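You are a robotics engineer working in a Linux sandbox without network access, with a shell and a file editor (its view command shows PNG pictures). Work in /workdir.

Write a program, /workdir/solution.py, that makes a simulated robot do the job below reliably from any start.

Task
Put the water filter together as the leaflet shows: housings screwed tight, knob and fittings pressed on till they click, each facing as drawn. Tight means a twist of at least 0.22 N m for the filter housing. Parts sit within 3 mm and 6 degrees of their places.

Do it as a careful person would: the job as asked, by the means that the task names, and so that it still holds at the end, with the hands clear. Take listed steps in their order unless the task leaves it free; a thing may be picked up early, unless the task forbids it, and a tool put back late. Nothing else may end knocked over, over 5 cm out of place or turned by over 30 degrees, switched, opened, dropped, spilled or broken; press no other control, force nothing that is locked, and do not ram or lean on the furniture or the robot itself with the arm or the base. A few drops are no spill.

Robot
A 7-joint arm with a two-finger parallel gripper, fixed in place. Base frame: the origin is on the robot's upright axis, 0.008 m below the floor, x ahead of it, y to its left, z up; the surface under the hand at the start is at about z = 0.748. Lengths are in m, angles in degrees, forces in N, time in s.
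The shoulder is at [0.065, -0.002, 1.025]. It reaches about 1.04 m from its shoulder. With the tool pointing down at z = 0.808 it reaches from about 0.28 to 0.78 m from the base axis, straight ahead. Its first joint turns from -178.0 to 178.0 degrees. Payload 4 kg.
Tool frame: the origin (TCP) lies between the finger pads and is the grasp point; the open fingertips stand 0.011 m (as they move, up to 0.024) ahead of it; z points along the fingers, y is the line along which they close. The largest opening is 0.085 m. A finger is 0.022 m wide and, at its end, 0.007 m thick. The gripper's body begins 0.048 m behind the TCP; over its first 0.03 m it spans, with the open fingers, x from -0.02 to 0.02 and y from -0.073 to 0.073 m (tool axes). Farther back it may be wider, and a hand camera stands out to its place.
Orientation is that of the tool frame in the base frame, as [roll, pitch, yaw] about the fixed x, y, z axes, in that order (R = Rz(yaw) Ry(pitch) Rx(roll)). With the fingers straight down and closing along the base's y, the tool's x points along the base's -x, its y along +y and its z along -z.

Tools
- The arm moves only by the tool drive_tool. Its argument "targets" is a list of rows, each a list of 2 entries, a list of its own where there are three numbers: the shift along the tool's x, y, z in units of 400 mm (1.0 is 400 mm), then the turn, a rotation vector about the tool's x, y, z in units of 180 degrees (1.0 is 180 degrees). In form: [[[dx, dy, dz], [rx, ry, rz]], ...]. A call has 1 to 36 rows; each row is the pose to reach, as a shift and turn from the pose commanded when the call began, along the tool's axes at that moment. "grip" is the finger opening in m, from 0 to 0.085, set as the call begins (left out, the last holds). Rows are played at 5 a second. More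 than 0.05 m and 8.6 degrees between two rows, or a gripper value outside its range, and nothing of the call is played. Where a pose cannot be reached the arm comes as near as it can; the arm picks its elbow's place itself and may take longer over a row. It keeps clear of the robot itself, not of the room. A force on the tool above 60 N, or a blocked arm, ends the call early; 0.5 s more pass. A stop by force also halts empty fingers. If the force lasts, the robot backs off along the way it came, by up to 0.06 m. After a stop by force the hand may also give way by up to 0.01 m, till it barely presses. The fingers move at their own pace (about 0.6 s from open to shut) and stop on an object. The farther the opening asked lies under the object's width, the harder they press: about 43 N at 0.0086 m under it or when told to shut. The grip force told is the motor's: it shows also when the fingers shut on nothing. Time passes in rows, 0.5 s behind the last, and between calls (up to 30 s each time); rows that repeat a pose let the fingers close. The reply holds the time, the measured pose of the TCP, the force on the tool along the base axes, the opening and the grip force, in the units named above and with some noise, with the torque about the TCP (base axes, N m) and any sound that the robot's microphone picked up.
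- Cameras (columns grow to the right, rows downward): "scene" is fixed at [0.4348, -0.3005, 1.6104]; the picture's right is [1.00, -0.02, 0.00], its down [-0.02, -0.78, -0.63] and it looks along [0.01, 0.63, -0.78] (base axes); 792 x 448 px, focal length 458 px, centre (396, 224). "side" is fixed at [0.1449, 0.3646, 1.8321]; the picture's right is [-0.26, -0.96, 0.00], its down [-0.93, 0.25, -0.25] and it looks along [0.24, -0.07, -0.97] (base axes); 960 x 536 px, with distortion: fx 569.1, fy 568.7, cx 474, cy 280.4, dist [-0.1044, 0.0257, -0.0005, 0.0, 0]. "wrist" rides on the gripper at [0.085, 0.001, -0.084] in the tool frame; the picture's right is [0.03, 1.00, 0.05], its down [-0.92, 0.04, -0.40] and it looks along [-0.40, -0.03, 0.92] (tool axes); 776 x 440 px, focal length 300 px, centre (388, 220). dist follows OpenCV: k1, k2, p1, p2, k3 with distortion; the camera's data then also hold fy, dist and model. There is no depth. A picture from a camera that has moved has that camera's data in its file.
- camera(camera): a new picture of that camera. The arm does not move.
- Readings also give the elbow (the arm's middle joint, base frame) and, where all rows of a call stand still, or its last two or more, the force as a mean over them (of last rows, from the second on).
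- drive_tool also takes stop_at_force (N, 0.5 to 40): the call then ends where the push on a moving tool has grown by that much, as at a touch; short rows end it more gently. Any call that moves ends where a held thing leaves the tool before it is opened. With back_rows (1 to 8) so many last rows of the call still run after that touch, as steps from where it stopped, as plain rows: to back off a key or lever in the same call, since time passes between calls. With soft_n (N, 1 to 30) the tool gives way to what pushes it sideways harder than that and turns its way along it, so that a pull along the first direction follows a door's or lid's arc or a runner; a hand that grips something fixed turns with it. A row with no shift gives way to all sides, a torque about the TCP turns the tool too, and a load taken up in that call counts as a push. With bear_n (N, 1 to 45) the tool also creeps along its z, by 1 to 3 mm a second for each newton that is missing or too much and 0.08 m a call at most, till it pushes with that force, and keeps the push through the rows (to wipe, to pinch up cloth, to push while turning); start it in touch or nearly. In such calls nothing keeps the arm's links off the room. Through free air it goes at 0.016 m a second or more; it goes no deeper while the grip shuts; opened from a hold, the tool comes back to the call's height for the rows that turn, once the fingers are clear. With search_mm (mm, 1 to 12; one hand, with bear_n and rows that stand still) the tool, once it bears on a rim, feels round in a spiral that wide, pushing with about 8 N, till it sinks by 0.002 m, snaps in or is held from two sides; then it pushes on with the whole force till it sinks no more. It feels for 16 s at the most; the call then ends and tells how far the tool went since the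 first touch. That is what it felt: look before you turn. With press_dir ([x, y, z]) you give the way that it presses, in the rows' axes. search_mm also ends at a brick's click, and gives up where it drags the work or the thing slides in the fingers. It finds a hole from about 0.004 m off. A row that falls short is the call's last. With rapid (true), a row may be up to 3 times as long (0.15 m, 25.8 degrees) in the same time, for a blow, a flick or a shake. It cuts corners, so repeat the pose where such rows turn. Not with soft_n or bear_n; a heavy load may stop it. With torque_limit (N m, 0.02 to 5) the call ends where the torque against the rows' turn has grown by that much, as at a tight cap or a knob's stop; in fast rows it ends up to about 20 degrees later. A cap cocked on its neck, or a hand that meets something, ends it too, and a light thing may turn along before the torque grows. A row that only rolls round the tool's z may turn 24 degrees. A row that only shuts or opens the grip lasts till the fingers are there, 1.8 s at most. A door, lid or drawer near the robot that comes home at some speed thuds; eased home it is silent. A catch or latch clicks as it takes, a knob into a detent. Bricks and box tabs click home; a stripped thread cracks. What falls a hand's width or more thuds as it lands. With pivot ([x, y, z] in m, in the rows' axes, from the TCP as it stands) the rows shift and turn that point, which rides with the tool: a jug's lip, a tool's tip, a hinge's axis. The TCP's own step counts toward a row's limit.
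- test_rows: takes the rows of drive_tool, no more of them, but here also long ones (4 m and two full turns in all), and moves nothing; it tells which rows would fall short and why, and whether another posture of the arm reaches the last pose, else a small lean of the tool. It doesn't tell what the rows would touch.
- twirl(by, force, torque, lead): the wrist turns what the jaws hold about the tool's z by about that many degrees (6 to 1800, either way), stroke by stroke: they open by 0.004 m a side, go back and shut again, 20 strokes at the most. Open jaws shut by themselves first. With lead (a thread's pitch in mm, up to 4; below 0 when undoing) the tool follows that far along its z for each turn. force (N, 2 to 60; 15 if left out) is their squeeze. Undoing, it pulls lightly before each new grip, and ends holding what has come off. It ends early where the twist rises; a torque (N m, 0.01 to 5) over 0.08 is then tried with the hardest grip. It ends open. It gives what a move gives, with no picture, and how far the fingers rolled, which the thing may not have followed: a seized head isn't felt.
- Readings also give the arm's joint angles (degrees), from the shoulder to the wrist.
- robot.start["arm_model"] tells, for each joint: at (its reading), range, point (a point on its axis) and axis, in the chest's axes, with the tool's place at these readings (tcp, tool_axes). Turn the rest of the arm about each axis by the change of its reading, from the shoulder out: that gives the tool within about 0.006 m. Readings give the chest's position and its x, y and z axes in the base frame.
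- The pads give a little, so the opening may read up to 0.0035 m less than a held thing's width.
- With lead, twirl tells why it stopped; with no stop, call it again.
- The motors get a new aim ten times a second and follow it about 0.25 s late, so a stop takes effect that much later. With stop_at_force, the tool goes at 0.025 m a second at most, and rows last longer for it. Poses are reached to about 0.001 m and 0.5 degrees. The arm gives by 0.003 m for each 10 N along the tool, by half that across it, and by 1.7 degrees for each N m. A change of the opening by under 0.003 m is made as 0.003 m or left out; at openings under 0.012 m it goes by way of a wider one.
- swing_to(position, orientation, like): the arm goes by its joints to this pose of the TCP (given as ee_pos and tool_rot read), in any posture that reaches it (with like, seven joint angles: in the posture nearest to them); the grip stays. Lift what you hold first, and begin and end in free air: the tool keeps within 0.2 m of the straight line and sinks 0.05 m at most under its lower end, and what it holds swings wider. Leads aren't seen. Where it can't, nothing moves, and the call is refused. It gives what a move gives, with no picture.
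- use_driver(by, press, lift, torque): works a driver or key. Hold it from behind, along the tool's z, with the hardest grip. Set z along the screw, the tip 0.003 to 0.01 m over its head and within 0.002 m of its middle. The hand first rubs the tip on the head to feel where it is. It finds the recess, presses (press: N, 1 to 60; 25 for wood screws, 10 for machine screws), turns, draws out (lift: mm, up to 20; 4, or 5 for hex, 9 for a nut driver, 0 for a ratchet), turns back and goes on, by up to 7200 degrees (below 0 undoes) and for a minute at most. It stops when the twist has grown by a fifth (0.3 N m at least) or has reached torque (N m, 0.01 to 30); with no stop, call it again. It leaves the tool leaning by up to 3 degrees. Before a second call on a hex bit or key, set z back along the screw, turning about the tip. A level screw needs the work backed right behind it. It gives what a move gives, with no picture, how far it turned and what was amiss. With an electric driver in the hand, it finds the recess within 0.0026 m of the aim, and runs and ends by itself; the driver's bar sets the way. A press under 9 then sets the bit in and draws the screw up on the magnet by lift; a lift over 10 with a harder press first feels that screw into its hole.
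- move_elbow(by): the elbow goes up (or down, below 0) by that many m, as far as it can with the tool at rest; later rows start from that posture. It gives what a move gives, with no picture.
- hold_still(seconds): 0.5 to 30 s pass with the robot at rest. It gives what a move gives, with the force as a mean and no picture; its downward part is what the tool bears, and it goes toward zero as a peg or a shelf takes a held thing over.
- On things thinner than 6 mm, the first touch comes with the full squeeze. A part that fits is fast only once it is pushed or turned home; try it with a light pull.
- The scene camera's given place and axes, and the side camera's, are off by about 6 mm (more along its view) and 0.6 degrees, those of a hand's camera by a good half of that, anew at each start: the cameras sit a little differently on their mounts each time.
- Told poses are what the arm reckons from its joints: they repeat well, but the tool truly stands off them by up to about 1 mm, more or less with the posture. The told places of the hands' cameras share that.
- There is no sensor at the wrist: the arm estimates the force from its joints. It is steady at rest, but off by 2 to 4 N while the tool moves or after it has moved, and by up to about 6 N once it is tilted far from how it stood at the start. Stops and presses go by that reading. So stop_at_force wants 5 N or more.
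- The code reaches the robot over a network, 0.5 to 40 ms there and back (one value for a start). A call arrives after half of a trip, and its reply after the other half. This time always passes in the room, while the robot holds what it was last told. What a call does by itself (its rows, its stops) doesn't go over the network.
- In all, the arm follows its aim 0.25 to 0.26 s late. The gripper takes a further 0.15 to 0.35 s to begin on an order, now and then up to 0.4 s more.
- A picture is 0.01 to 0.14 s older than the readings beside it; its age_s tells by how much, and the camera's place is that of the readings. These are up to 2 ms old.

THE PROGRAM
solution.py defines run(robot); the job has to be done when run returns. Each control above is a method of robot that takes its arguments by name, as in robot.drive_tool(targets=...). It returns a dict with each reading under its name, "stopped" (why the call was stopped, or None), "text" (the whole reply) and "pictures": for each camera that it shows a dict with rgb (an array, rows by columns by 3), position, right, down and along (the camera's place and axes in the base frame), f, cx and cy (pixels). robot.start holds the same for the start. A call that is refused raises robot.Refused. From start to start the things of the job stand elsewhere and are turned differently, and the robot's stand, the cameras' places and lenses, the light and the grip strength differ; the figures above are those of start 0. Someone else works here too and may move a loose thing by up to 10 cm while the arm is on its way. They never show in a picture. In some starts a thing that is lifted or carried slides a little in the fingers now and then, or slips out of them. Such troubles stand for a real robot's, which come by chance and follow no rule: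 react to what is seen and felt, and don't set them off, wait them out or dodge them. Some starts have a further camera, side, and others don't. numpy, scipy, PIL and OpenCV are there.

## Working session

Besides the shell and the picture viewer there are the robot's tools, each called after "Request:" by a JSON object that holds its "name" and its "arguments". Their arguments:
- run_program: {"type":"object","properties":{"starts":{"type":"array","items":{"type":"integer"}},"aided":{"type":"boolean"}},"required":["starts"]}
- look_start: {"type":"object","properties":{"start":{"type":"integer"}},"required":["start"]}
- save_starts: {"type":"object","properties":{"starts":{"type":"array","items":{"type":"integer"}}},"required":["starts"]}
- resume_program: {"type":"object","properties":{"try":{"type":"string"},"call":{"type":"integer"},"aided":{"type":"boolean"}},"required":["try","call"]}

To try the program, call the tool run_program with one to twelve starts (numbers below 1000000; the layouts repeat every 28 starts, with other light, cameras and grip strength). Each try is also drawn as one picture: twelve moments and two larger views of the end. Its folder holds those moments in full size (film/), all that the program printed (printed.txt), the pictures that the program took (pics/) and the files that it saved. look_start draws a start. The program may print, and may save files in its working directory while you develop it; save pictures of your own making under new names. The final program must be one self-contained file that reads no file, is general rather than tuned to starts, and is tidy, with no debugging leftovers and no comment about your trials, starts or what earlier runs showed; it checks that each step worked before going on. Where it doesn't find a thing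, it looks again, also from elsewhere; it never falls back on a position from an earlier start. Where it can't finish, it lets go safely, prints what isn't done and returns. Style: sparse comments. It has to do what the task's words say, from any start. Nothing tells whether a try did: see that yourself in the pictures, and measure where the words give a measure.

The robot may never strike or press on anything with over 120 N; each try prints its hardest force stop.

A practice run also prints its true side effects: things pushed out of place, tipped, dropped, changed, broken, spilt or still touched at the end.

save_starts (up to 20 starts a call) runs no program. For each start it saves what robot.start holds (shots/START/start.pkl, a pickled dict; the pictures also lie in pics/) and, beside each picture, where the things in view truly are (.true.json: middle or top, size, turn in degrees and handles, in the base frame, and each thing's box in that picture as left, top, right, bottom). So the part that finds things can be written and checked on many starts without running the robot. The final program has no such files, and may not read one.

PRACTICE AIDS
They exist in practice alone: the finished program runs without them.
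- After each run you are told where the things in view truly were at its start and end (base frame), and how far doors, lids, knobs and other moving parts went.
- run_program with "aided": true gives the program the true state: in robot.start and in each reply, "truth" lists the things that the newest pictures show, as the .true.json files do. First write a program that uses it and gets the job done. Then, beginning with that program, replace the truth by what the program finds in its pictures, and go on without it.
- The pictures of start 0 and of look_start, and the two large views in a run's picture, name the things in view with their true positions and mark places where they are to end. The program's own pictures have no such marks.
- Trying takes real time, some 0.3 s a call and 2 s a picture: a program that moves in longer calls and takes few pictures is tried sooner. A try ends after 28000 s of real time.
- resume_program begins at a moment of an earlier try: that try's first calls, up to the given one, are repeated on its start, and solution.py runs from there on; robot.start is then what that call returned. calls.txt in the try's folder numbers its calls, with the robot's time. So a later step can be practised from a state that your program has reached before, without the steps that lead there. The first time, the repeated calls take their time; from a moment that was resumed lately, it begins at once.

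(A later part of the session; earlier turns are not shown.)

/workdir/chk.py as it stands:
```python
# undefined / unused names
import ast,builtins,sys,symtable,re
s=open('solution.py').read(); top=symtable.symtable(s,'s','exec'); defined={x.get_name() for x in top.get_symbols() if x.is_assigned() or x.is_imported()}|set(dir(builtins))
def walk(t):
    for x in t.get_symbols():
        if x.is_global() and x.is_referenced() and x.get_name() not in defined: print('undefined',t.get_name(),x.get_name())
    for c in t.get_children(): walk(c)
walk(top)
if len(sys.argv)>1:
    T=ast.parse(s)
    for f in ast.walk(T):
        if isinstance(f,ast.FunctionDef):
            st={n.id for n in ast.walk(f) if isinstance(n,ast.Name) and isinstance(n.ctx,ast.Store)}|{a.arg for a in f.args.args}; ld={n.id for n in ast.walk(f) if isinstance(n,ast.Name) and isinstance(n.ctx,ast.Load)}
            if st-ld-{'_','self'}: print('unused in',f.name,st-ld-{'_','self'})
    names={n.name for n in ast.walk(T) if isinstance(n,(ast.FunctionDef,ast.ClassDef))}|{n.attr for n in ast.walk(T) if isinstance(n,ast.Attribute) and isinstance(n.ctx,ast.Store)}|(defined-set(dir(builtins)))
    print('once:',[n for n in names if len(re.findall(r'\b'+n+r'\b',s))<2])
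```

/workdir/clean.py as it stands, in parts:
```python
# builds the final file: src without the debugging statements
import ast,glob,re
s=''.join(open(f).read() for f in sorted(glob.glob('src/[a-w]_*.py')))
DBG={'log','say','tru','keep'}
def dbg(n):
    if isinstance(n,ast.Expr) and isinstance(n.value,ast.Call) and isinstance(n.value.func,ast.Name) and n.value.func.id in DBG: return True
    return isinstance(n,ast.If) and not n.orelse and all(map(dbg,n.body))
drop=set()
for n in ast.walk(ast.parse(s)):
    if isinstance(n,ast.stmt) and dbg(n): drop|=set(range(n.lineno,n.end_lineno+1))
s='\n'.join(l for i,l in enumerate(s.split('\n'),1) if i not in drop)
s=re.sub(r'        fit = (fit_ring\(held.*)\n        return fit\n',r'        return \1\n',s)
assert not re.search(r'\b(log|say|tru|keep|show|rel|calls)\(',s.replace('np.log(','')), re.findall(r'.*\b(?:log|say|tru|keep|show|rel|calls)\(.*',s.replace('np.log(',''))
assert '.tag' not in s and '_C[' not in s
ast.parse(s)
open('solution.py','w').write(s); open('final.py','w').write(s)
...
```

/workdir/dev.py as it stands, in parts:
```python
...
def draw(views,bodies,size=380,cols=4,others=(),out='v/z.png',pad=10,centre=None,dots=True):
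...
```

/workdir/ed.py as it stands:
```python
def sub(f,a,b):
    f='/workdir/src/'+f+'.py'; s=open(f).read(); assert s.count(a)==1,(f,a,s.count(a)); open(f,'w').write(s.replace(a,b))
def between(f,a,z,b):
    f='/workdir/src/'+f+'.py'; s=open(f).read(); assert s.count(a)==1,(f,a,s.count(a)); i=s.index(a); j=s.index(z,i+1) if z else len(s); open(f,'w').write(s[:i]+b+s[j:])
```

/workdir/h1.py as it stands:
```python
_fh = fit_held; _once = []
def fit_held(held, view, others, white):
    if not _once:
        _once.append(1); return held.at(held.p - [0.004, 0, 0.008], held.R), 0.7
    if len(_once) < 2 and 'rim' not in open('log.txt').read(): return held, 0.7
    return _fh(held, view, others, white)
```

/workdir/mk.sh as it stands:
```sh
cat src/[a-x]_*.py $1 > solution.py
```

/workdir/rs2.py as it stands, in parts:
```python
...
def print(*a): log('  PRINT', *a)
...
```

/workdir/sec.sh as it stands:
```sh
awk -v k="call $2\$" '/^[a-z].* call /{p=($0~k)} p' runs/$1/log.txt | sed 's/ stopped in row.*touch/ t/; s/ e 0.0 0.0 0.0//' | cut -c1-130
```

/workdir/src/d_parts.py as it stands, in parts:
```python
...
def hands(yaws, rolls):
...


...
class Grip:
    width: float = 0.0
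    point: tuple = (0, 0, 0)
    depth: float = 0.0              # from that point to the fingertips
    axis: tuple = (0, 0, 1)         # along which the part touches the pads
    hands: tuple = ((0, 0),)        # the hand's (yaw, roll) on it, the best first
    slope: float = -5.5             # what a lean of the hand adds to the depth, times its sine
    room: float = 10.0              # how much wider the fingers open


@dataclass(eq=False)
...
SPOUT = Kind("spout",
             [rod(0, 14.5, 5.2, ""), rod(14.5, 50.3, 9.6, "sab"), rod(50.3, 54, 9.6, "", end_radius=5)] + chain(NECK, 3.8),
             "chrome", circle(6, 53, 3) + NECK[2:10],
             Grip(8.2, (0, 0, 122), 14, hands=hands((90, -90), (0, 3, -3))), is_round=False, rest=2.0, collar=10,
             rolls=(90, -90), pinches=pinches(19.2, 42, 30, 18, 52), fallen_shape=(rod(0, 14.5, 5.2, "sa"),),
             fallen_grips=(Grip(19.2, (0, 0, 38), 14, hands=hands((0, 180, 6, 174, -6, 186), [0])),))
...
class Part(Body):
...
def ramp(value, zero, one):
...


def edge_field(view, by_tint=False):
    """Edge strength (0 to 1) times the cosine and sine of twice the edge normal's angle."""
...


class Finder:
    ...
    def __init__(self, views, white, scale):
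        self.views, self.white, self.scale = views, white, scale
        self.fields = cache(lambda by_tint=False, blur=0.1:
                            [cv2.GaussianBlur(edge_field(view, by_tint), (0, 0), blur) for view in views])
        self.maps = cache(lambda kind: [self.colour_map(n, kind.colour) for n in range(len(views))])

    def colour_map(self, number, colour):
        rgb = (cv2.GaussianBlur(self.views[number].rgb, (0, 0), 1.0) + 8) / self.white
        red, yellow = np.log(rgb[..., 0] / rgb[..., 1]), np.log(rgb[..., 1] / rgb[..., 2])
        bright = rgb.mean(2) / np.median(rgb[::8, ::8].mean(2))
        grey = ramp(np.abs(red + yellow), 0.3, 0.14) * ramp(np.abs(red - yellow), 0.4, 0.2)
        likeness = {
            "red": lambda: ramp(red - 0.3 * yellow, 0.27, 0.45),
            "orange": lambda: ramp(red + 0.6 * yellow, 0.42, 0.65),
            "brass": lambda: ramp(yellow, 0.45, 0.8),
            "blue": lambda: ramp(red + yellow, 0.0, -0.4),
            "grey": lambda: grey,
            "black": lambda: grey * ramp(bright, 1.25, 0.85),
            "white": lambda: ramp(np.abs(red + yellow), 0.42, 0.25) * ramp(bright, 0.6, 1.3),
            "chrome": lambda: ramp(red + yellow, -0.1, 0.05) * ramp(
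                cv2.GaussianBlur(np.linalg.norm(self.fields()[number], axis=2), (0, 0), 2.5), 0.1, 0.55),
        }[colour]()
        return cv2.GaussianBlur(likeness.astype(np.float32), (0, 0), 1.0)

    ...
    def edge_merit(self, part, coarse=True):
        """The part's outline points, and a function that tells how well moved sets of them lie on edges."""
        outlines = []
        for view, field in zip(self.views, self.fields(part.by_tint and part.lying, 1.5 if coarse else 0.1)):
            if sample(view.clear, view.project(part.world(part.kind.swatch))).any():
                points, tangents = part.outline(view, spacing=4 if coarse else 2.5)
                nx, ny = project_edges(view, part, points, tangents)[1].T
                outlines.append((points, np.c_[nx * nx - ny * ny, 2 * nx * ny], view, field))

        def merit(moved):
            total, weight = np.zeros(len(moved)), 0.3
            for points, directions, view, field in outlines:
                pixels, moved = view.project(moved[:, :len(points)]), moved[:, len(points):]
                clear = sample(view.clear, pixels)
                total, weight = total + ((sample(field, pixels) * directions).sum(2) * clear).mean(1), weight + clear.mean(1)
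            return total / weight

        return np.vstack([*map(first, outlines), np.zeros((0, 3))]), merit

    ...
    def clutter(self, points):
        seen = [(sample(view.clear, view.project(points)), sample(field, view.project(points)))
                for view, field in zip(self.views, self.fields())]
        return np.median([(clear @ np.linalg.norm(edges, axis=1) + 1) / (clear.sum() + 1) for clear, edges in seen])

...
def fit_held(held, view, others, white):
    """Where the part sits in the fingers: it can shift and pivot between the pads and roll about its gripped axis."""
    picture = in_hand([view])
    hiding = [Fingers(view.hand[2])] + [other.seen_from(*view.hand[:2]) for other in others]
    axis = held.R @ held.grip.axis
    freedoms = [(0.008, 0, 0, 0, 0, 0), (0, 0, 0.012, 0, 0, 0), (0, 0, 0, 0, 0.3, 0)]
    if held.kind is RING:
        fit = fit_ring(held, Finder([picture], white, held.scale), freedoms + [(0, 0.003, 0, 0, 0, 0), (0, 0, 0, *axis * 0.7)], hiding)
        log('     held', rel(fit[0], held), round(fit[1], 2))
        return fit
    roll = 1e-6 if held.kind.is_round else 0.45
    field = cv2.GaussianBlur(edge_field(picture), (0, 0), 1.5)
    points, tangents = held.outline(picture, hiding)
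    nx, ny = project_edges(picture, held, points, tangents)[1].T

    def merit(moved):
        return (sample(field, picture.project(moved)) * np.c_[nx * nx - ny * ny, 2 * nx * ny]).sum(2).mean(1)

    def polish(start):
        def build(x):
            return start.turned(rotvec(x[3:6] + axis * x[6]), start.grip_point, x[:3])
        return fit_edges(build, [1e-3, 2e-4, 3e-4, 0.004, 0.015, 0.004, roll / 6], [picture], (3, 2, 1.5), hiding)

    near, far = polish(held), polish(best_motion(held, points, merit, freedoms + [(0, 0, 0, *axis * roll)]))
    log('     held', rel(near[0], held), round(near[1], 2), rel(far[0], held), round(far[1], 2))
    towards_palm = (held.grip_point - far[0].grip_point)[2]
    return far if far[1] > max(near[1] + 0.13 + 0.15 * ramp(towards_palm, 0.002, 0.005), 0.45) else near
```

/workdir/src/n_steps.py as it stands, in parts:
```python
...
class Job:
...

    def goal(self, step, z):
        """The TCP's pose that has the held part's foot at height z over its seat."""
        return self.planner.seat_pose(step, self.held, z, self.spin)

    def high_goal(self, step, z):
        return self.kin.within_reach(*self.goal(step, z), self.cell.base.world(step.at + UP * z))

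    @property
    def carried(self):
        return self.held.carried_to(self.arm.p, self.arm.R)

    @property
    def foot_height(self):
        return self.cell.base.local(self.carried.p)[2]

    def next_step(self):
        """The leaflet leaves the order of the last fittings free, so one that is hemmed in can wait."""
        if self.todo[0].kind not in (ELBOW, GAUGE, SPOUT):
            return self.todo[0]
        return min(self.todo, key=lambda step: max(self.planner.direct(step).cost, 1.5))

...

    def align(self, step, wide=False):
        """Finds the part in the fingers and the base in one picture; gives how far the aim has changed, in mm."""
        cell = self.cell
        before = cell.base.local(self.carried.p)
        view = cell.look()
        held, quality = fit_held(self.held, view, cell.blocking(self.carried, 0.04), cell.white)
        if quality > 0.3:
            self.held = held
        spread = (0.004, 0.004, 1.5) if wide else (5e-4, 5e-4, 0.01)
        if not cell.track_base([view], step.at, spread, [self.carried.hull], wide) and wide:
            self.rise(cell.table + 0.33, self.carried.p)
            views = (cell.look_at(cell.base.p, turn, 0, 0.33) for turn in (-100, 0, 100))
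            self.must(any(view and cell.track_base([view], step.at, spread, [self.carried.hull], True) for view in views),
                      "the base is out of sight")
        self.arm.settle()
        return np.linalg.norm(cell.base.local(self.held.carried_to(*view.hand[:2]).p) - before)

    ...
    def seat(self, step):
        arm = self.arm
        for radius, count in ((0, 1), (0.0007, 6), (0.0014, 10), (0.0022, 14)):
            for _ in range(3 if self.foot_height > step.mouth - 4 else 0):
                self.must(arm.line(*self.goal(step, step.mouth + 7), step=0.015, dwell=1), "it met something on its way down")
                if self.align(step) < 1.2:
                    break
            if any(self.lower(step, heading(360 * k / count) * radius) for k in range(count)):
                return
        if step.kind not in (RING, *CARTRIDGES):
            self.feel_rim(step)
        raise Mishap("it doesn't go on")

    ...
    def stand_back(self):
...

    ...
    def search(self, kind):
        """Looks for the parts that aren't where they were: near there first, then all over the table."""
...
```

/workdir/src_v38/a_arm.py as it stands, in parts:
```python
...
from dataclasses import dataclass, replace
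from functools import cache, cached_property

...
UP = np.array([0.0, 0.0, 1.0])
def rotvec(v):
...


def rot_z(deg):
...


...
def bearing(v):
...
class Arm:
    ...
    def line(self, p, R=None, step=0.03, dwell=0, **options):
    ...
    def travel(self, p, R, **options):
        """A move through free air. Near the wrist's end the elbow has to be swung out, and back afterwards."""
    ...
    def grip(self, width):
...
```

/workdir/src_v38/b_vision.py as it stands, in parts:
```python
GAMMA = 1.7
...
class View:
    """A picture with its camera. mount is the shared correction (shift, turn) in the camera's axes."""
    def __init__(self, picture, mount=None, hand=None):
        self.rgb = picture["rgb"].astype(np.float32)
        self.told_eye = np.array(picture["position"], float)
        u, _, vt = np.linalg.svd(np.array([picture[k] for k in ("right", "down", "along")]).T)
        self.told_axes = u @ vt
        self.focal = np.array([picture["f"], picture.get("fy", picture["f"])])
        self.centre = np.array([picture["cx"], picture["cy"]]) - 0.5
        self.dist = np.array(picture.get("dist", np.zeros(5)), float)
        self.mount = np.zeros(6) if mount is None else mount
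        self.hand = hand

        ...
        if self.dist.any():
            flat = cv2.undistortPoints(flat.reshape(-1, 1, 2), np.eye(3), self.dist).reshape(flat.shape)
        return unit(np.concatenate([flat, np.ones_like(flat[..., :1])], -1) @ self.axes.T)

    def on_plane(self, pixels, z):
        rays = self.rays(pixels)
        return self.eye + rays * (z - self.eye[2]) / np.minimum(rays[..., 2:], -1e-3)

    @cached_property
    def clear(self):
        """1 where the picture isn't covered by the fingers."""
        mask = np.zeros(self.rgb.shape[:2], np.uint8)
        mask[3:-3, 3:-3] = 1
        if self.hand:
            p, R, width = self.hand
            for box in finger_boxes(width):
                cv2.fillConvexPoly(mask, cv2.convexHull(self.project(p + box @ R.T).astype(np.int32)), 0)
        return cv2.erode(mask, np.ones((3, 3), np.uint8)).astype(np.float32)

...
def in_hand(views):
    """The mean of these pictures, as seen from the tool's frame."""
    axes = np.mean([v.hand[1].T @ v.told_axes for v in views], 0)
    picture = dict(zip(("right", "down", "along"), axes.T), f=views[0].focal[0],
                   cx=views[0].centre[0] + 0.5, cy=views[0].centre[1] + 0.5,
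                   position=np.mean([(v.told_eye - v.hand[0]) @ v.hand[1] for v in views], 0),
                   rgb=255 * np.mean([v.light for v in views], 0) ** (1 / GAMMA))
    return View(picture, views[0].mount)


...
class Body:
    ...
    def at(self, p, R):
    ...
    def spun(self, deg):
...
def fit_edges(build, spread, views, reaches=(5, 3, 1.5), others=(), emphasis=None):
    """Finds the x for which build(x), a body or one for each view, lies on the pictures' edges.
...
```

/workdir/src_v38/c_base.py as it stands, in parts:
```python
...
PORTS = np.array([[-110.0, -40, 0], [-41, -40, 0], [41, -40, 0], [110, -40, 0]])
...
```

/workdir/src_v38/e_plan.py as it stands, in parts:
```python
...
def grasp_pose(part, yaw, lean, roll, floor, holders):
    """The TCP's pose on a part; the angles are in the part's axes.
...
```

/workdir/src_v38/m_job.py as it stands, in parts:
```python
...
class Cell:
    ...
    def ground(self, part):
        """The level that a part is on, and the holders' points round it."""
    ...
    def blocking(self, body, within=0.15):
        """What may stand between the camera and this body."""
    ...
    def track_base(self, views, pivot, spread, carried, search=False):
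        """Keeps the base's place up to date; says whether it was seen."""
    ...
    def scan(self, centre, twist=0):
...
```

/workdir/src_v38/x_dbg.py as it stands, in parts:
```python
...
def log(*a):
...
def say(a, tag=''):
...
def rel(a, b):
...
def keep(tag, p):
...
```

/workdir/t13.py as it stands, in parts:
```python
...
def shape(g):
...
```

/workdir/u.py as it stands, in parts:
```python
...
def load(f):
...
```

```bash
cd /workdir && cat > e9.py <<'EOF'
from ed import *
sub('a_arm','from functools import cache, cached_property','from functools import cached_property, lru_cache')
sub('b_vision','''        self.rgb = picture["rgb"].astype(np.float32)\n''','''        self.raw = picture["rgb"]\n''')
sub('b_vision','''    @property
    def eye(self):''','''    @property
    def rgb(self):
        return self.raw.astype(np.float32)

    @property
    def eye(self):''')
sub('b_vision','np.zeros(self.rgb.shape[:2], np.uint8)','np.zeros(self.raw.shape[:2], np.uint8)')
sub('b_vision','''    @cached_property
    def light''','''    @property
    @lru_cache(7)
    def light''')
sub('b_vision','''    @cached_property
    def tint''','''    @property
    @lru_cache(4)
    def tint''')
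sub('b_vision','rgb=255 * np.mean([v.light for v in views], 0) ** (1 / GAMMA))','rgb=255 * (sum(v.light for v in views) / len(views)) ** (1 / GAMMA))')
between('d_parts','        self.fields = cache(','    def colour_map','''
    @lru_cache(3)
    def fields(self, by_tint, coarse):
        return [cv2.GaussianBlur(edge_field(view, by_tint), (0, 0), 1.5 if coarse else 0.1) for view in self.views]

    @lru_cache(2)
    def maps(self, kind):
        return [self.colour_map(n, kind.colour) for n in range(len(self.views))]

''')
sub('d_parts','self.fields()[number]','self.fields(False, False)[number]')
sub('d_parts','self.fields(part.by_tint and part.lying, 1.5 if coarse else 0.1)','self.fields(part.by_tint and part.lying, coarse)')
sub('d_parts','zip(self.views, self.fields())','zip(self.views, self.fields(False, False))')
EOF
python e9.py && python clean.py && python chk.py 1 && python t33.py; rm -rf runs/00* runs/01*; du -sh runs
```

```text
1877 lines; longest 159
unused in contains {'margin'}
once: []
imports 99
base 163 163 0.6
survey 265 238 17 21.5
[ 7.57433  6.62073 12.99495]
strays 319 260 17 98.0
strays 319 299 17 156.5
3.0G	runs
```

```bash
cd /workdir && for f in runs/0[2-4]*/log.txt; do awk -v f=$f '/^[a-z].* call /{p=($0~/^spout/)} p&&/check/{split($3,a,"/"); printf "%s:%s ", substr(f,6,3) substr(f,15,length(f)-22), a[2]}' $f; done; echo; sh sec.sh 041_start1016 525; sh sec.sh 041_start1009 494 | awk '/down/{n++; if(n>2 && n<23) next} {print}'
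```

```text
02913:0.2,0.1,-0.7 03017:-0.3,0.4,1.0 03619:0.2,0.1,2.6 03921:-0.1,0.5,1.1 03923:0.1,0.2,1.4 03924:0.3,0.2,-2.7 03925:-0.3,0.5,0.1 03926:0.2,0.2,0.5 03927:-0.3,0.5,-0.6 0411008:0.3,0.2,-0.1 0411009:0.1,0.4,-1.5 0411011:-0.1,0.2,-1.4 0411014:0.1,0.4,1.5 0411015:0.3,0.2,-3.2 0411016:-0.1,0.3,4.2 
spout 1008.3 call 525
   direct 0.6
   plan 0.6 (90, 0, 0) (0, 0, 122) 0 (733,59,763.7 y-50 t3.3) 0
   look 98 0.4,0.1,0.1/0.1,-0.7,1.7 0.8
   look 99 0.0,-0.1,0.1/-0.0,-0.1,1.0 0.86
   grip e -0.1 -0.1 0.6 F -0.2 -0.1 0.1 w 8.8 44.1
     held -0.3,0.0,0.1/0.1,-0.3,7.1 0.8 -0.2,0.0,0.2/0.1,-0.2,7.6 0.79
   base 100 [ 0.5 -0.8] -0.1 0.91 [-3.  14.4]
     held 0.4,-0.8,-0.1/0.4,0.4,0.2 0.82 0.6,-0.8,-0.2/0.4,0.6,-0.7 0.84
   base 101 [0.  0.3] 0.0 0.95 [-4.9 20.4]
   down [0. 0.] 30.5 e 0.2 0.1 0.5 F -0.6 -1.0 -1.3 w 8.8 44.4
   push 2.6 e 0.6 0.9 17.9 F -7.7 -3.2 29.1 w 8.8 44.0 heard: snap
   base 102 [0.  0.2] 0.0 0.93 [-5.  19.8]
   check 102 -0.3,-0.0,-0.6/-0.1,0.3,4.2 0.79
pressure gauge 957.0 call 494
   direct 0.44
   plan 0.44 (-90, 8, 0) (0, 0, 46.5) 0 (712,270,760.5 y-124 t0.4) 0
   look 92 -0.3,0.3,-0.3/0.5,0.2,-0.2 0.84
   look 93 0.3,-0.3,-1.1/-0.2,-0.1,0.1 0.89
     dial 0.58 4.55
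   grip e -0.4 0.1 0.3 F -0.7 0.1 0.3 w 40.4 47.5
     held -0.0,0.6,-0.7/-1.1,0.9,0.1 0.67 -0.6,-4.2,-1.3/4.6,-0.1,-0.7 0.77
   base 94 [-0.  -0.1] 0.0 0.94 [ -5.3 147. ]
     held 0.5,0.4,-0.5/-0.1,0.4,0.0 0.74 -0.2,-6.3,-1.4/7.8,-0.8,-1.2 0.81
   base 95 [-0.1 -0.2] 0.0 0.92 [ -3.2 141.2]
   down [0. 0.] 43.7 F -0.4 -1.4 1.7 w 40.0 47.5 t
     held -0.1,0.8,-0.2/-1.0,-0.2,0.1 0.7 -0.9,-6.8,-0.8/8.0,-1.3,-1.3 0.8
   base 96 [0.2 0.1] -0.0 0.88 [ -3.5 140.8]
   down [0.7 0. ] 43.8 F -0.1 -0.3 0.0 w 40.0 47.7 t
     held 0.3,-0.5,-0.2/0.3,0.4,-0.1 0.76 -0.5,-8.4,-1.1/9.7,-0.9,-1.6 0.79
   base 97 [ 0.1 -0.2] -0.0 0.89 [ -4.  138.6]
     held 2.8,0.4,0.1/-0.6,0.3,0.0 0.42 -0.7,-10.9,2.0/13.1,-2.7,-2.0 0.74
   base 98 [-0.1  0. ] 0.0 0.89 [ -6.2 137.2]
     held 0.5,0.6,0.2/-0.1,0.0,0.1 0.74 0.5,0.6,0.2/-0.1,-0.0,0.1 0.74
   base 99 [-0.2  0.4] -0.0 0.93 [-18.4 152.1]
   down [-1.4  1.7] 44.7 F -2.3 -1.3 0.1 w 39.6 47.9 t
   down [-2.  1.] 31.2 F 1.4 -2.4 0.1 w 39.6 47.9 t
   push 1.7 e 0.4 -0.5 10.8 F 0.1 -6.9 20.1 w 39.6 47.5 heard: snap
   base 100 [0. 0.] -0.1 0.93 [-21.8 150.6]
   check 100 -0.2,-0.1,0.4/0.0,-0.0,0.2 0.84
```

```bash
cd /workdir && python - <<'EOF'
import glob,re
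for name in ('spout','pressure gauge'):
  print(name)
  for f in sorted(glob.glob('runs/0[2-4]*/log.txt')):
    t=open(f).read()
    m=re.search(r'^'+name+r' [\d.]+ call \d+\n(.*?)(?=^[a-z][a-z ]+ [\d.]+ call|\Z)',t,re.S|re.M)
    if not m or 'check' not in m[1] or 'MISHAP' in m[1]: continue
    s=m[1]; held=[[float(x) for x in re.split('[,/ ]',l.strip()[5:])] for l in s.split('\n') if l.strip().startswith('held')]
    looks=[float(l.split()[2].split(',')[-1]) for l in s.split('\n') if l.strip().startswith('look')]
    w=re.search(r'grip e.* w ([\d.]+)',s)[1]; sc=re.match(r'base \[.*?\] \S+ (\S+)',t)
    if name=='spout': print(f[5:-8],re.search(r'plan \S+ (\(.*?\))',s)[1],'looks',looks,'w/s',sc and round(float(w)/float(sc[1]),1),'roll',[h[5] for h in held],'far',[h[12] for h in held],'check',re.search(r'check \d+ (\S+)',s)[1].split(',')[-1])
    else: print(f[5:-8],'downs',s.count('down'),[(h[1],h[3],h[6],h[8],h[10],h[13]) for h in held[:2]])
EOF
```

```text
spout
036_start19 (166.66720711707515, 90, 0) looks [-0.6, 0.7, -0.2, -0.3, 0.5, 0.4] w/s None roll [-0.1, 3.2, -0.1, 2.5, 1.4, 0.9] far [-6.1, -0.2, -0.2, -0.1, 1.6, 0.9] check 2.6
039_start21 (90, 0, 0) looks [-0.9, 1.3] w/s 8.3 roll [2.2, 0.4] far [2.2, 0.4] check 1.1
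039_start23 (90, 0, 0) looks [1.2, 1.4] w/s 8.4 roll [-0.8, 1.1] far [-1.3, 1.1] check 1.4
039_start24 (90, 0, 0) looks [-0.3, 4.4] w/s 8.5 roll [-3.5, 0.6] far [0.4, -1.2] check -2.7
039_start25 (90, 0, 0) looks [3.7, 1.4] w/s 8.4 roll [0.6, 1.1] far [1.6, 1.1] check 0.1
039_start26 (90, 0, 0) looks [0.0, 1.0] w/s 8.2 roll [0.7, 1.1] far [0.4, 0.7] check 0.5
039_start27 (90, 0, 0) looks [-1.0, 0.8] w/s 8.2 roll [1.1, 0.6] far [2.9, 0.7] check -0.6
041_start1008 (90, 0, 0) looks [-3.8, 0.2] w/s 8.3 roll [-0.1, 0.1] far [0.7, -0.5] check -0.1
041_start1009 (90, 0, 0) looks [3.9, 1.6] w/s 8.5 roll [1.3, 0.4, 1.1] far [1.6, 0.4, -0.2] check -1.5
041_start1011 (90, 0, 0) looks [0.3, -0.2] w/s 8.5 roll [0.0, 0.3] far [9.6, -0.4] check -1.4
041_start1014 (90, 0, 0) looks [2.7, 1.6] w/s 8.4 roll [-0.3, -0.5] far [-0.3, -1.4] check 1.5
041_start1015 (90, 0, 0) looks [-2.0, 0.7] w/s 8.5 roll [-2.8, 0.6] far [-4.1, 1.1] check -3.2
041_start1016 (90, 0, 0) looks [1.7, 1.0] w/s 8.3 roll [7.1, 0.2] far [7.6, -0.7] check 4.2
pressure gauge
037_start17 downs 27 [(-0.3, -0.6, 0.68, -0.3, -0.7, 0.74), (0.0, -0.3, 0.64, 0.4, -1.1, 0.65)]
039_start21 downs 1 [(-0.6, 1.0, 0.8, -0.5, 0.8, 0.8), (-0.1, -0.2, 0.83, -0.1, -0.2, 0.83)]
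039_start23 downs 2 [(1.7, -2.1, 0.84, 1.7, -2.1, 0.85), (-0.1, 0.2, 0.91, -0.1, 0.2, 0.9)]
039_start24 downs 1 [(-0.3, 0.2, 0.75, -0.4, 0.3, 0.78), (-0.2, 0.1, 0.85, -0.2, 0.1, 0.85)]
039_start25 downs 1 [(-1.2, 1.4, 0.83, -1.1, 1.3, 0.84), (0.5, -0.6, 0.85, 0.5, -0.6, 0.83)]
039_start26 downs 2 [(-0.3, 0.5, 0.82, -0.2, 0.4, 0.82), (0.3, -0.3, 0.87, 0.3, -0.3, 0.87)]
039_start27 downs 1 [(0.3, -0.3, 0.82, 0.3, -0.2, 0.82), (-0.4, 0.2, 0.79, -0.4, 0.1, 0.8)]
041_start1008 downs 1 [(-0.4, 0.2, 0.72, -0.4, 0.2, 0.71), (0.3, -0.1, 0.82, 0.3, -0.1, 0.83)]
041_start1009 downs 24 [(0.6, -1.1, 0.67, -4.2, 4.6, 0.77), (0.4, -0.1, 0.74, -6.3, 7.8, 0.81)]
041_start1011 downs 1 [(0.0, 0.1, 0.67, 0.1, 0.1, 0.7), (-0.1, -0.0, 0.77, -0.0, -0.0, 0.75)]
041_start1014 downs 1 [(-0.2, -0.0, 0.67, -0.3, 0.0, 0.68), (0.3, -0.0, 0.77, 0.3, 0.0, 0.77)]
041_start1015 downs 1 [(0.4, -0.4, 0.71, 0.5, -0.5, 0.75), (0.4, -0.2, 0.77, 0.4, -0.2, 0.79)]
041_start1016 downs 1 [(-0.8, 1.0, 0.73, -0.8, 1.0, 0.75), (-0.3, 0.1, 0.8, -0.4, 0.1, 0.8)]
```

```bash
cd /workdir && cat > h2.py <<'EOF'
def assemble(self, step):
    cell, arm = self.cell, self.arm
    part = [p for p in cell.mounted if p.kind is SPOUT][0]
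    def measure():
        self.stand_back()
        views = cell.scan(part.p + UP * 0.1).views
        cell.track_base(views, PORTS[3], (0.002, 0.002, 1.0), [], True)
        ref = [p for p in cell.mounted if p.kind is SPOUT][0]
        for vs in [views] + [[v] for v in views]:
            seen, q = fit_edges(lambda x: ref.at(ref.p + x[:3], rotvec(x[3:]) @ ref.R), [5e-4, 5e-4, 0.003, 0.01, 0.01, 0.2], vs, (8, 5, 3, 1.5))
            log('   meas', rel(seen, ref), round(q, 2))
    measure()
    p, R = grasp_pose(part, 90, 0, 0, *cell.ground(part))
    arm.travel(p + UP * 0.08, R, grip=0.02); arm.line(p, stop_at_force=8); arm.grip(0); arm.line(p, R, dwell=2); say(arm, 'grip'); log(arm.twist)
    for k in range(1, 6):
        arm.line(p, rot_z(-k) @ R, dwell=2, torque_limit=0.15); log(k, arm.twist, arm.width)
    arm.grip(0.02)
    measure()
    raise SystemExit
Job.assemble = assemble
EOF
python rs2.py 041_start1016:556 h2.py
```

```text
(no output)
```

Request:
{"name": "resume_program", "arguments": {"try": "041_start1016", "call": 556}}

```text
start 1016: the program ran to its end; ended at 1111 s after 37 calls; force stops 0; side effects: none; picture: runs/042_start1016/film.png
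truly, at the start (base frame, m): filter base middle [0.435, 0.354, 0.771], turned -45.0 degrees; sealing ring middle [0.344, 0.76, 0.773], turned -138.0 degrees; core tube middle [0.216, 0.713, 0.823], turned 4.0 degrees; white sediment cartridge middle [0.167, 0.678, 0.817], turned 100.0 degrees; sealing ring middle [0.377, 0.681, 0.773], turned 52.0 degrees; core tube middle [0.301, 0.628, 0.823], turned -97.0 degrees; black carbon cartridge middle [0.182, 0.607, 0.817], turned -122.0 degrees; sealing ring middle [0.418, 0.602, 0.773], turned -169.0 degrees; core tube middle [0.314, 0.562, 0.823], turned 105.0 degrees; orange ceramic cartridge middle [0.22, 0.514, 0.817], turned 31.0 degrees; valve core middle [0.652, 0.086, 0.784], turned -134.0 degrees; filter housing middle [0.506, 0.074, 0.825], turned 176.0 degrees; filter housing middle [0.576, 0.052, 0.825], turned 29.0 degrees; filter housing middle [0.637, -0.054, 0.825], turned 146.0 degrees; hose elbow middle [0.677, 0.23, 0.788], turned -50.0 degrees; pressure gauge middle [0.608, 0.174, 0.8], turned -50.0 degrees
truly, at the end (base frame, m): filter base middle [0.436, 0.353, 0.771], turned -45.0 degrees; sealing ring middle [0.518, 0.313, 0.779], turned -29.0 degrees; core tube middle [0.518, 0.313, 0.837], turned -169.0 degrees; white sediment cartridge middle [0.395, 0.435, 0.831], turned -134.0 degrees; sealing ring middle [0.457, 0.374, 0.779], turned -140.0 degrees; core tube middle [0.457, 0.375, 0.837], turned 144.0 degrees; black carbon cartridge middle [0.456, 0.375, 0.831], turned 142.0 degrees; sealing ring middle [0.395, 0.436, 0.779], turned 57.0 degrees; core tube middle [0.395, 0.436, 0.837], turned -72.0 degrees; orange ceramic cartridge middle [0.517, 0.313, 0.831], turned -64.0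 degrees; valve core middle [0.436, 0.292, 0.799], turned 2.0 degrees; filter housing middle [0.395, 0.436, 0.843], turned 78.0 degrees; filter housing middle [0.457, 0.375, 0.843], turned 111.0 degrees; filter housing middle [0.518, 0.313, 0.843], turned -143.0 degrees; hose elbow middle [0.677, 0.23, 0.788], turned -50.0 degrees; pressure gauge middle [0.374, 0.353, 0.814], turned -45.0 degrees
```

```bash
cd /workdir && cut -c1-100 runs/042_start1016/log.txt
```

```text
hose elbow 1055.5 call 557
   base 1 [0.  0.3] 0.0 0.87 [-13.8 130.6]
   meas -0.2,0.1,-0.8/0.1,0.3,4.3 0.74
   meas -0.3,-0.1,-0.1/0.2,0.4,4.2 0.88
   meas -0.5,0.1,0.4/-0.0,0.3,-1.7 0.64
   meas -0.1,-0.0,-0.0/0.5,0.2,-1.9 0.63
   meas 0.1,-0.1,0.7/-0.3,-0.1,4.8 0.76
grip e 0.0 0.3 0.3 F -0.7 0.9 0.3 w 9.2 43.8
0.26
1 0.18 0.0092
2 0.11 0.0088
3 0.03 0.0088
4 -0.05 0.0092
5 -0.02 0.0092
   base 5 [-0.1 -0.1] -0.0 0.88 [-15.  130.2]
   meas -0.2,-0.1,-0.4/-0.1,0.1,4.4 0.72
   meas -0.3,0.1,-0.1/0.1,0.3,4.4 0.89
   meas -0.3,0.1,0.9/-0.1,0.4,-3.1 0.6
   meas 0.2,-0.4,-1.8/0.0,-0.4,2.1 0.67
   meas 0.1,-0.2,0.5/-0.3,-0.2,5.0 0.82
```

```bash
cd /workdir && cat > t34.py <<'EOF'
exec(open('dev.py').read())
import os,re
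def log(*a): pass
def rel(a, b): return '%.1f,%.1f,%.1f/%.1f,%.1f,%.1f' % (*((a.p - b.p) * 1000), *Rotation.from_matrix(a.R @ b.R.T).as_rotvec(degrees=True))
def loadall(f):
    o=[];f=open(f,'rb')
    while True:
        try:o.append(pickle.load(f))
        except EOFError:return o
def case(run,kind):
    d='runs/'+run; H=loadall(d+'/hands.pkl')
    fs=sorted(glob.glob(d+'/pics/*wrist.png'),key=lambda f:int(os.path.basename(f).split('_')[0]))
    t=[t for t in loadall(d+'/keep.pkl') if t[2]==kind.name and t[0]=='held'][-1]
    view=lambda k:View(u.load(fs[k]),H[k-1][1],H[k-1][0])
    s=re.search(r'^'+kind.name+r' [\d.]+ call \d+\n(.*?)(?=^[a-z][a-z ]+ [\d.]+ call|\Z)',open(d+'/log.txt').read(),re.S|re.M)[1]
    c=re.search(r'check (\d+) (\S+)',s); k=int(c[1]); e=[float(x) for x in re.split('[,/]',c[2])]
    bp,bR,sc=H[k-1][2]; p,R,w=H[k-2][0]
    true=R.T@rot_z(e[5])@bR
    return Part(kind,t[3],t[4],sc),[view(j) for j in range(t[1]+1,k)],true,view(k)
RUNS=['039_start%d'%n for n in (21,23,24,25,26,27)]+['041_start%d'%n for n in (1008,1009,1011,1014,1015,1016)]
if __name__=='__main__' and len(sys.argv)>1:
    V=[];B=[]
    for r in ('041_start1016','041_start1015','041_start1009'):
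        h,vs,true,_=case(r,SPOUT); v=in_hand([vs[-1]]); V.append(v)
        f=fit_held(h,vs[-1],[],np.ones(3))[0]
        B.append([f.spun(bearing(f.R.T@true[:,0]))])
    draw(V,B,size=440,cols=3)
EOF
python t34.py 1
```

```text
(no output)
```

View /workdir/v/z.png

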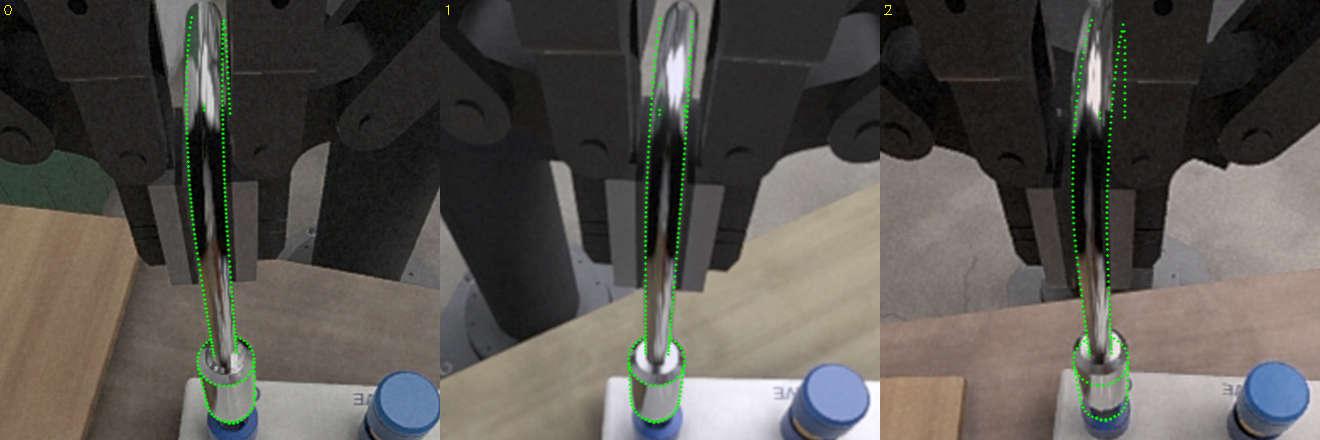

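```bash
cd /workdir && cat > e10.py <<'EOF'
from ed import *
sub('d_parts','''    room: float = 10.0              # how much wider the fingers open
''','''    room: float = 10.0              # how much wider the fingers open
    play: float = 0.45              # how far the part may roll between the pads, in radians
''')
sub('d_parts','roll = 1e-6 if held.kind.is_round else 0.45','roll = 1e-6 if held.kind.is_round else held.grip.play')
sub('d_parts','Grip(8.2, (0, 0, 122), 14, hands=hands((90, -90), (0, 3, -3))), is_round','Grip(8.2, (0, 0, 122), 14, hands=hands((90, -90), (0, 3, -3)), play=0.05), is_round')
sub('d_parts','def fit_held(held, view, others, white):','def fit_held(held, view, others, white, in_doubt):')
sub('d_parts','''    return far if far[1] > max(near[1] + 0.13 + 0.15 * ramp(towards_palm, 0.002, 0.005), 0.45) else near''','''    margin = (0.07 if in_doubt else 0.13) + 0.2 * ramp(towards_palm, 0.002, 0.005)
    return far if far[1] > max(near[1] + margin, 0.45) else near''')
sub('n_steps','def align(self, step, wide=False):','def align(self, step, wide=False, in_doubt=False):')
sub('n_steps','cell.blocking(self.carried, 0.04), cell.white)','cell.blocking(self.carried, 0.04), cell.white, in_doubt)')
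sub('n_steps','if self.align(step) < 1.2:','if self.align(step, in_doubt=radius > 0.001) < 1.2:')
EOF
python e10.py; cat > t35.py <<'EOF'
exec(open('t34.py').read())
C=[case(r,SPOUT) for r in RUNS]
for play in (1e-4,0.03,0.05,0.08,0.15,0.45):
    SPOUT.grip.play=play; E=[]
    for h,vs,true,_ in C:
        for v in vs: h=fit_held(h,v,[],np.ones(3),False)[0]
        E.append(bearing(h.R.T@true[:,0]))
    print(play,np.round(E,1),'rms %.2f'%np.sqrt(np.mean(np.square(E))))
EOF
python t35.py
```

```text
0.0001 [-1.   2.2  0.5 -0.2  0.1 -1.7  0.2 -3.4 -1.8  1.6 -0.4 -3.1] rms 1.76
0.03 [-0.9  2.2  0.5 -0.2  0.1 -1.7  0.2 -3.4 -1.8  1.6 -0.4 -3.1] rms 1.75
0.05 [-0.9  2.2  0.5 -0.2  0.1 -1.7  0.2 -3.4 -1.8  1.6 -0.4 -3.1] rms 1.74
0.08 [-0.9  2.3  0.5 -0.2  0.1 -1.7  0.2 -3.4 -1.8  1.6 -0.4 -3. ] rms 1.72
0.15 [-0.6  2.3  0.4 -0.   0.3 -1.5  0.2 -3.1 -1.7  1.5 -0.5 -2.8] rms 1.62
0.45 [ 1.6  3.1 -2.9  1.4  1.9 -0.1  0.2 -0.8 -1.1  0.6 -3.   4.5] rms 2.21
```

```bash
cd /workdir && python - <<'EOF'
from ed import *
sub('d_parts','0.004, roll / 6]','0.004, min(roll, 0.075)]')
EOF
sed -i 's/(1e-4,0.03,0.05,0.08,0.15,0.45)/(0.03,0.04,0.05,0.06)/' t35.py; python t35.py
```

```text
0.03 [-0.5  2.4  0.3  0.   0.4 -1.4  0.3 -3.  -1.7  1.4 -0.5 -2.7] rms 1.56
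0.04 [-0.1  2.5  0.   0.2  0.6 -1.2  0.2 -2.6 -1.5  1.3 -0.6 -2.3] rms 1.44
0.05 [ 0.3  2.6 -0.4  0.4  0.9 -0.9  0.2 -2.2 -1.4  1.1 -0.6 -1.9] rms 1.32
0.06 [ 0.8  2.8 -1.1  0.6  1.2 -0.6  0.2 -1.7 -1.1  1.  -0.9 -1.4] rms 1.28
```

```bash
cd /workdir && sh mk.sh && python chk.py | grep -v "START\|FIRST\|PEG_"
```

```text
(no output)
```

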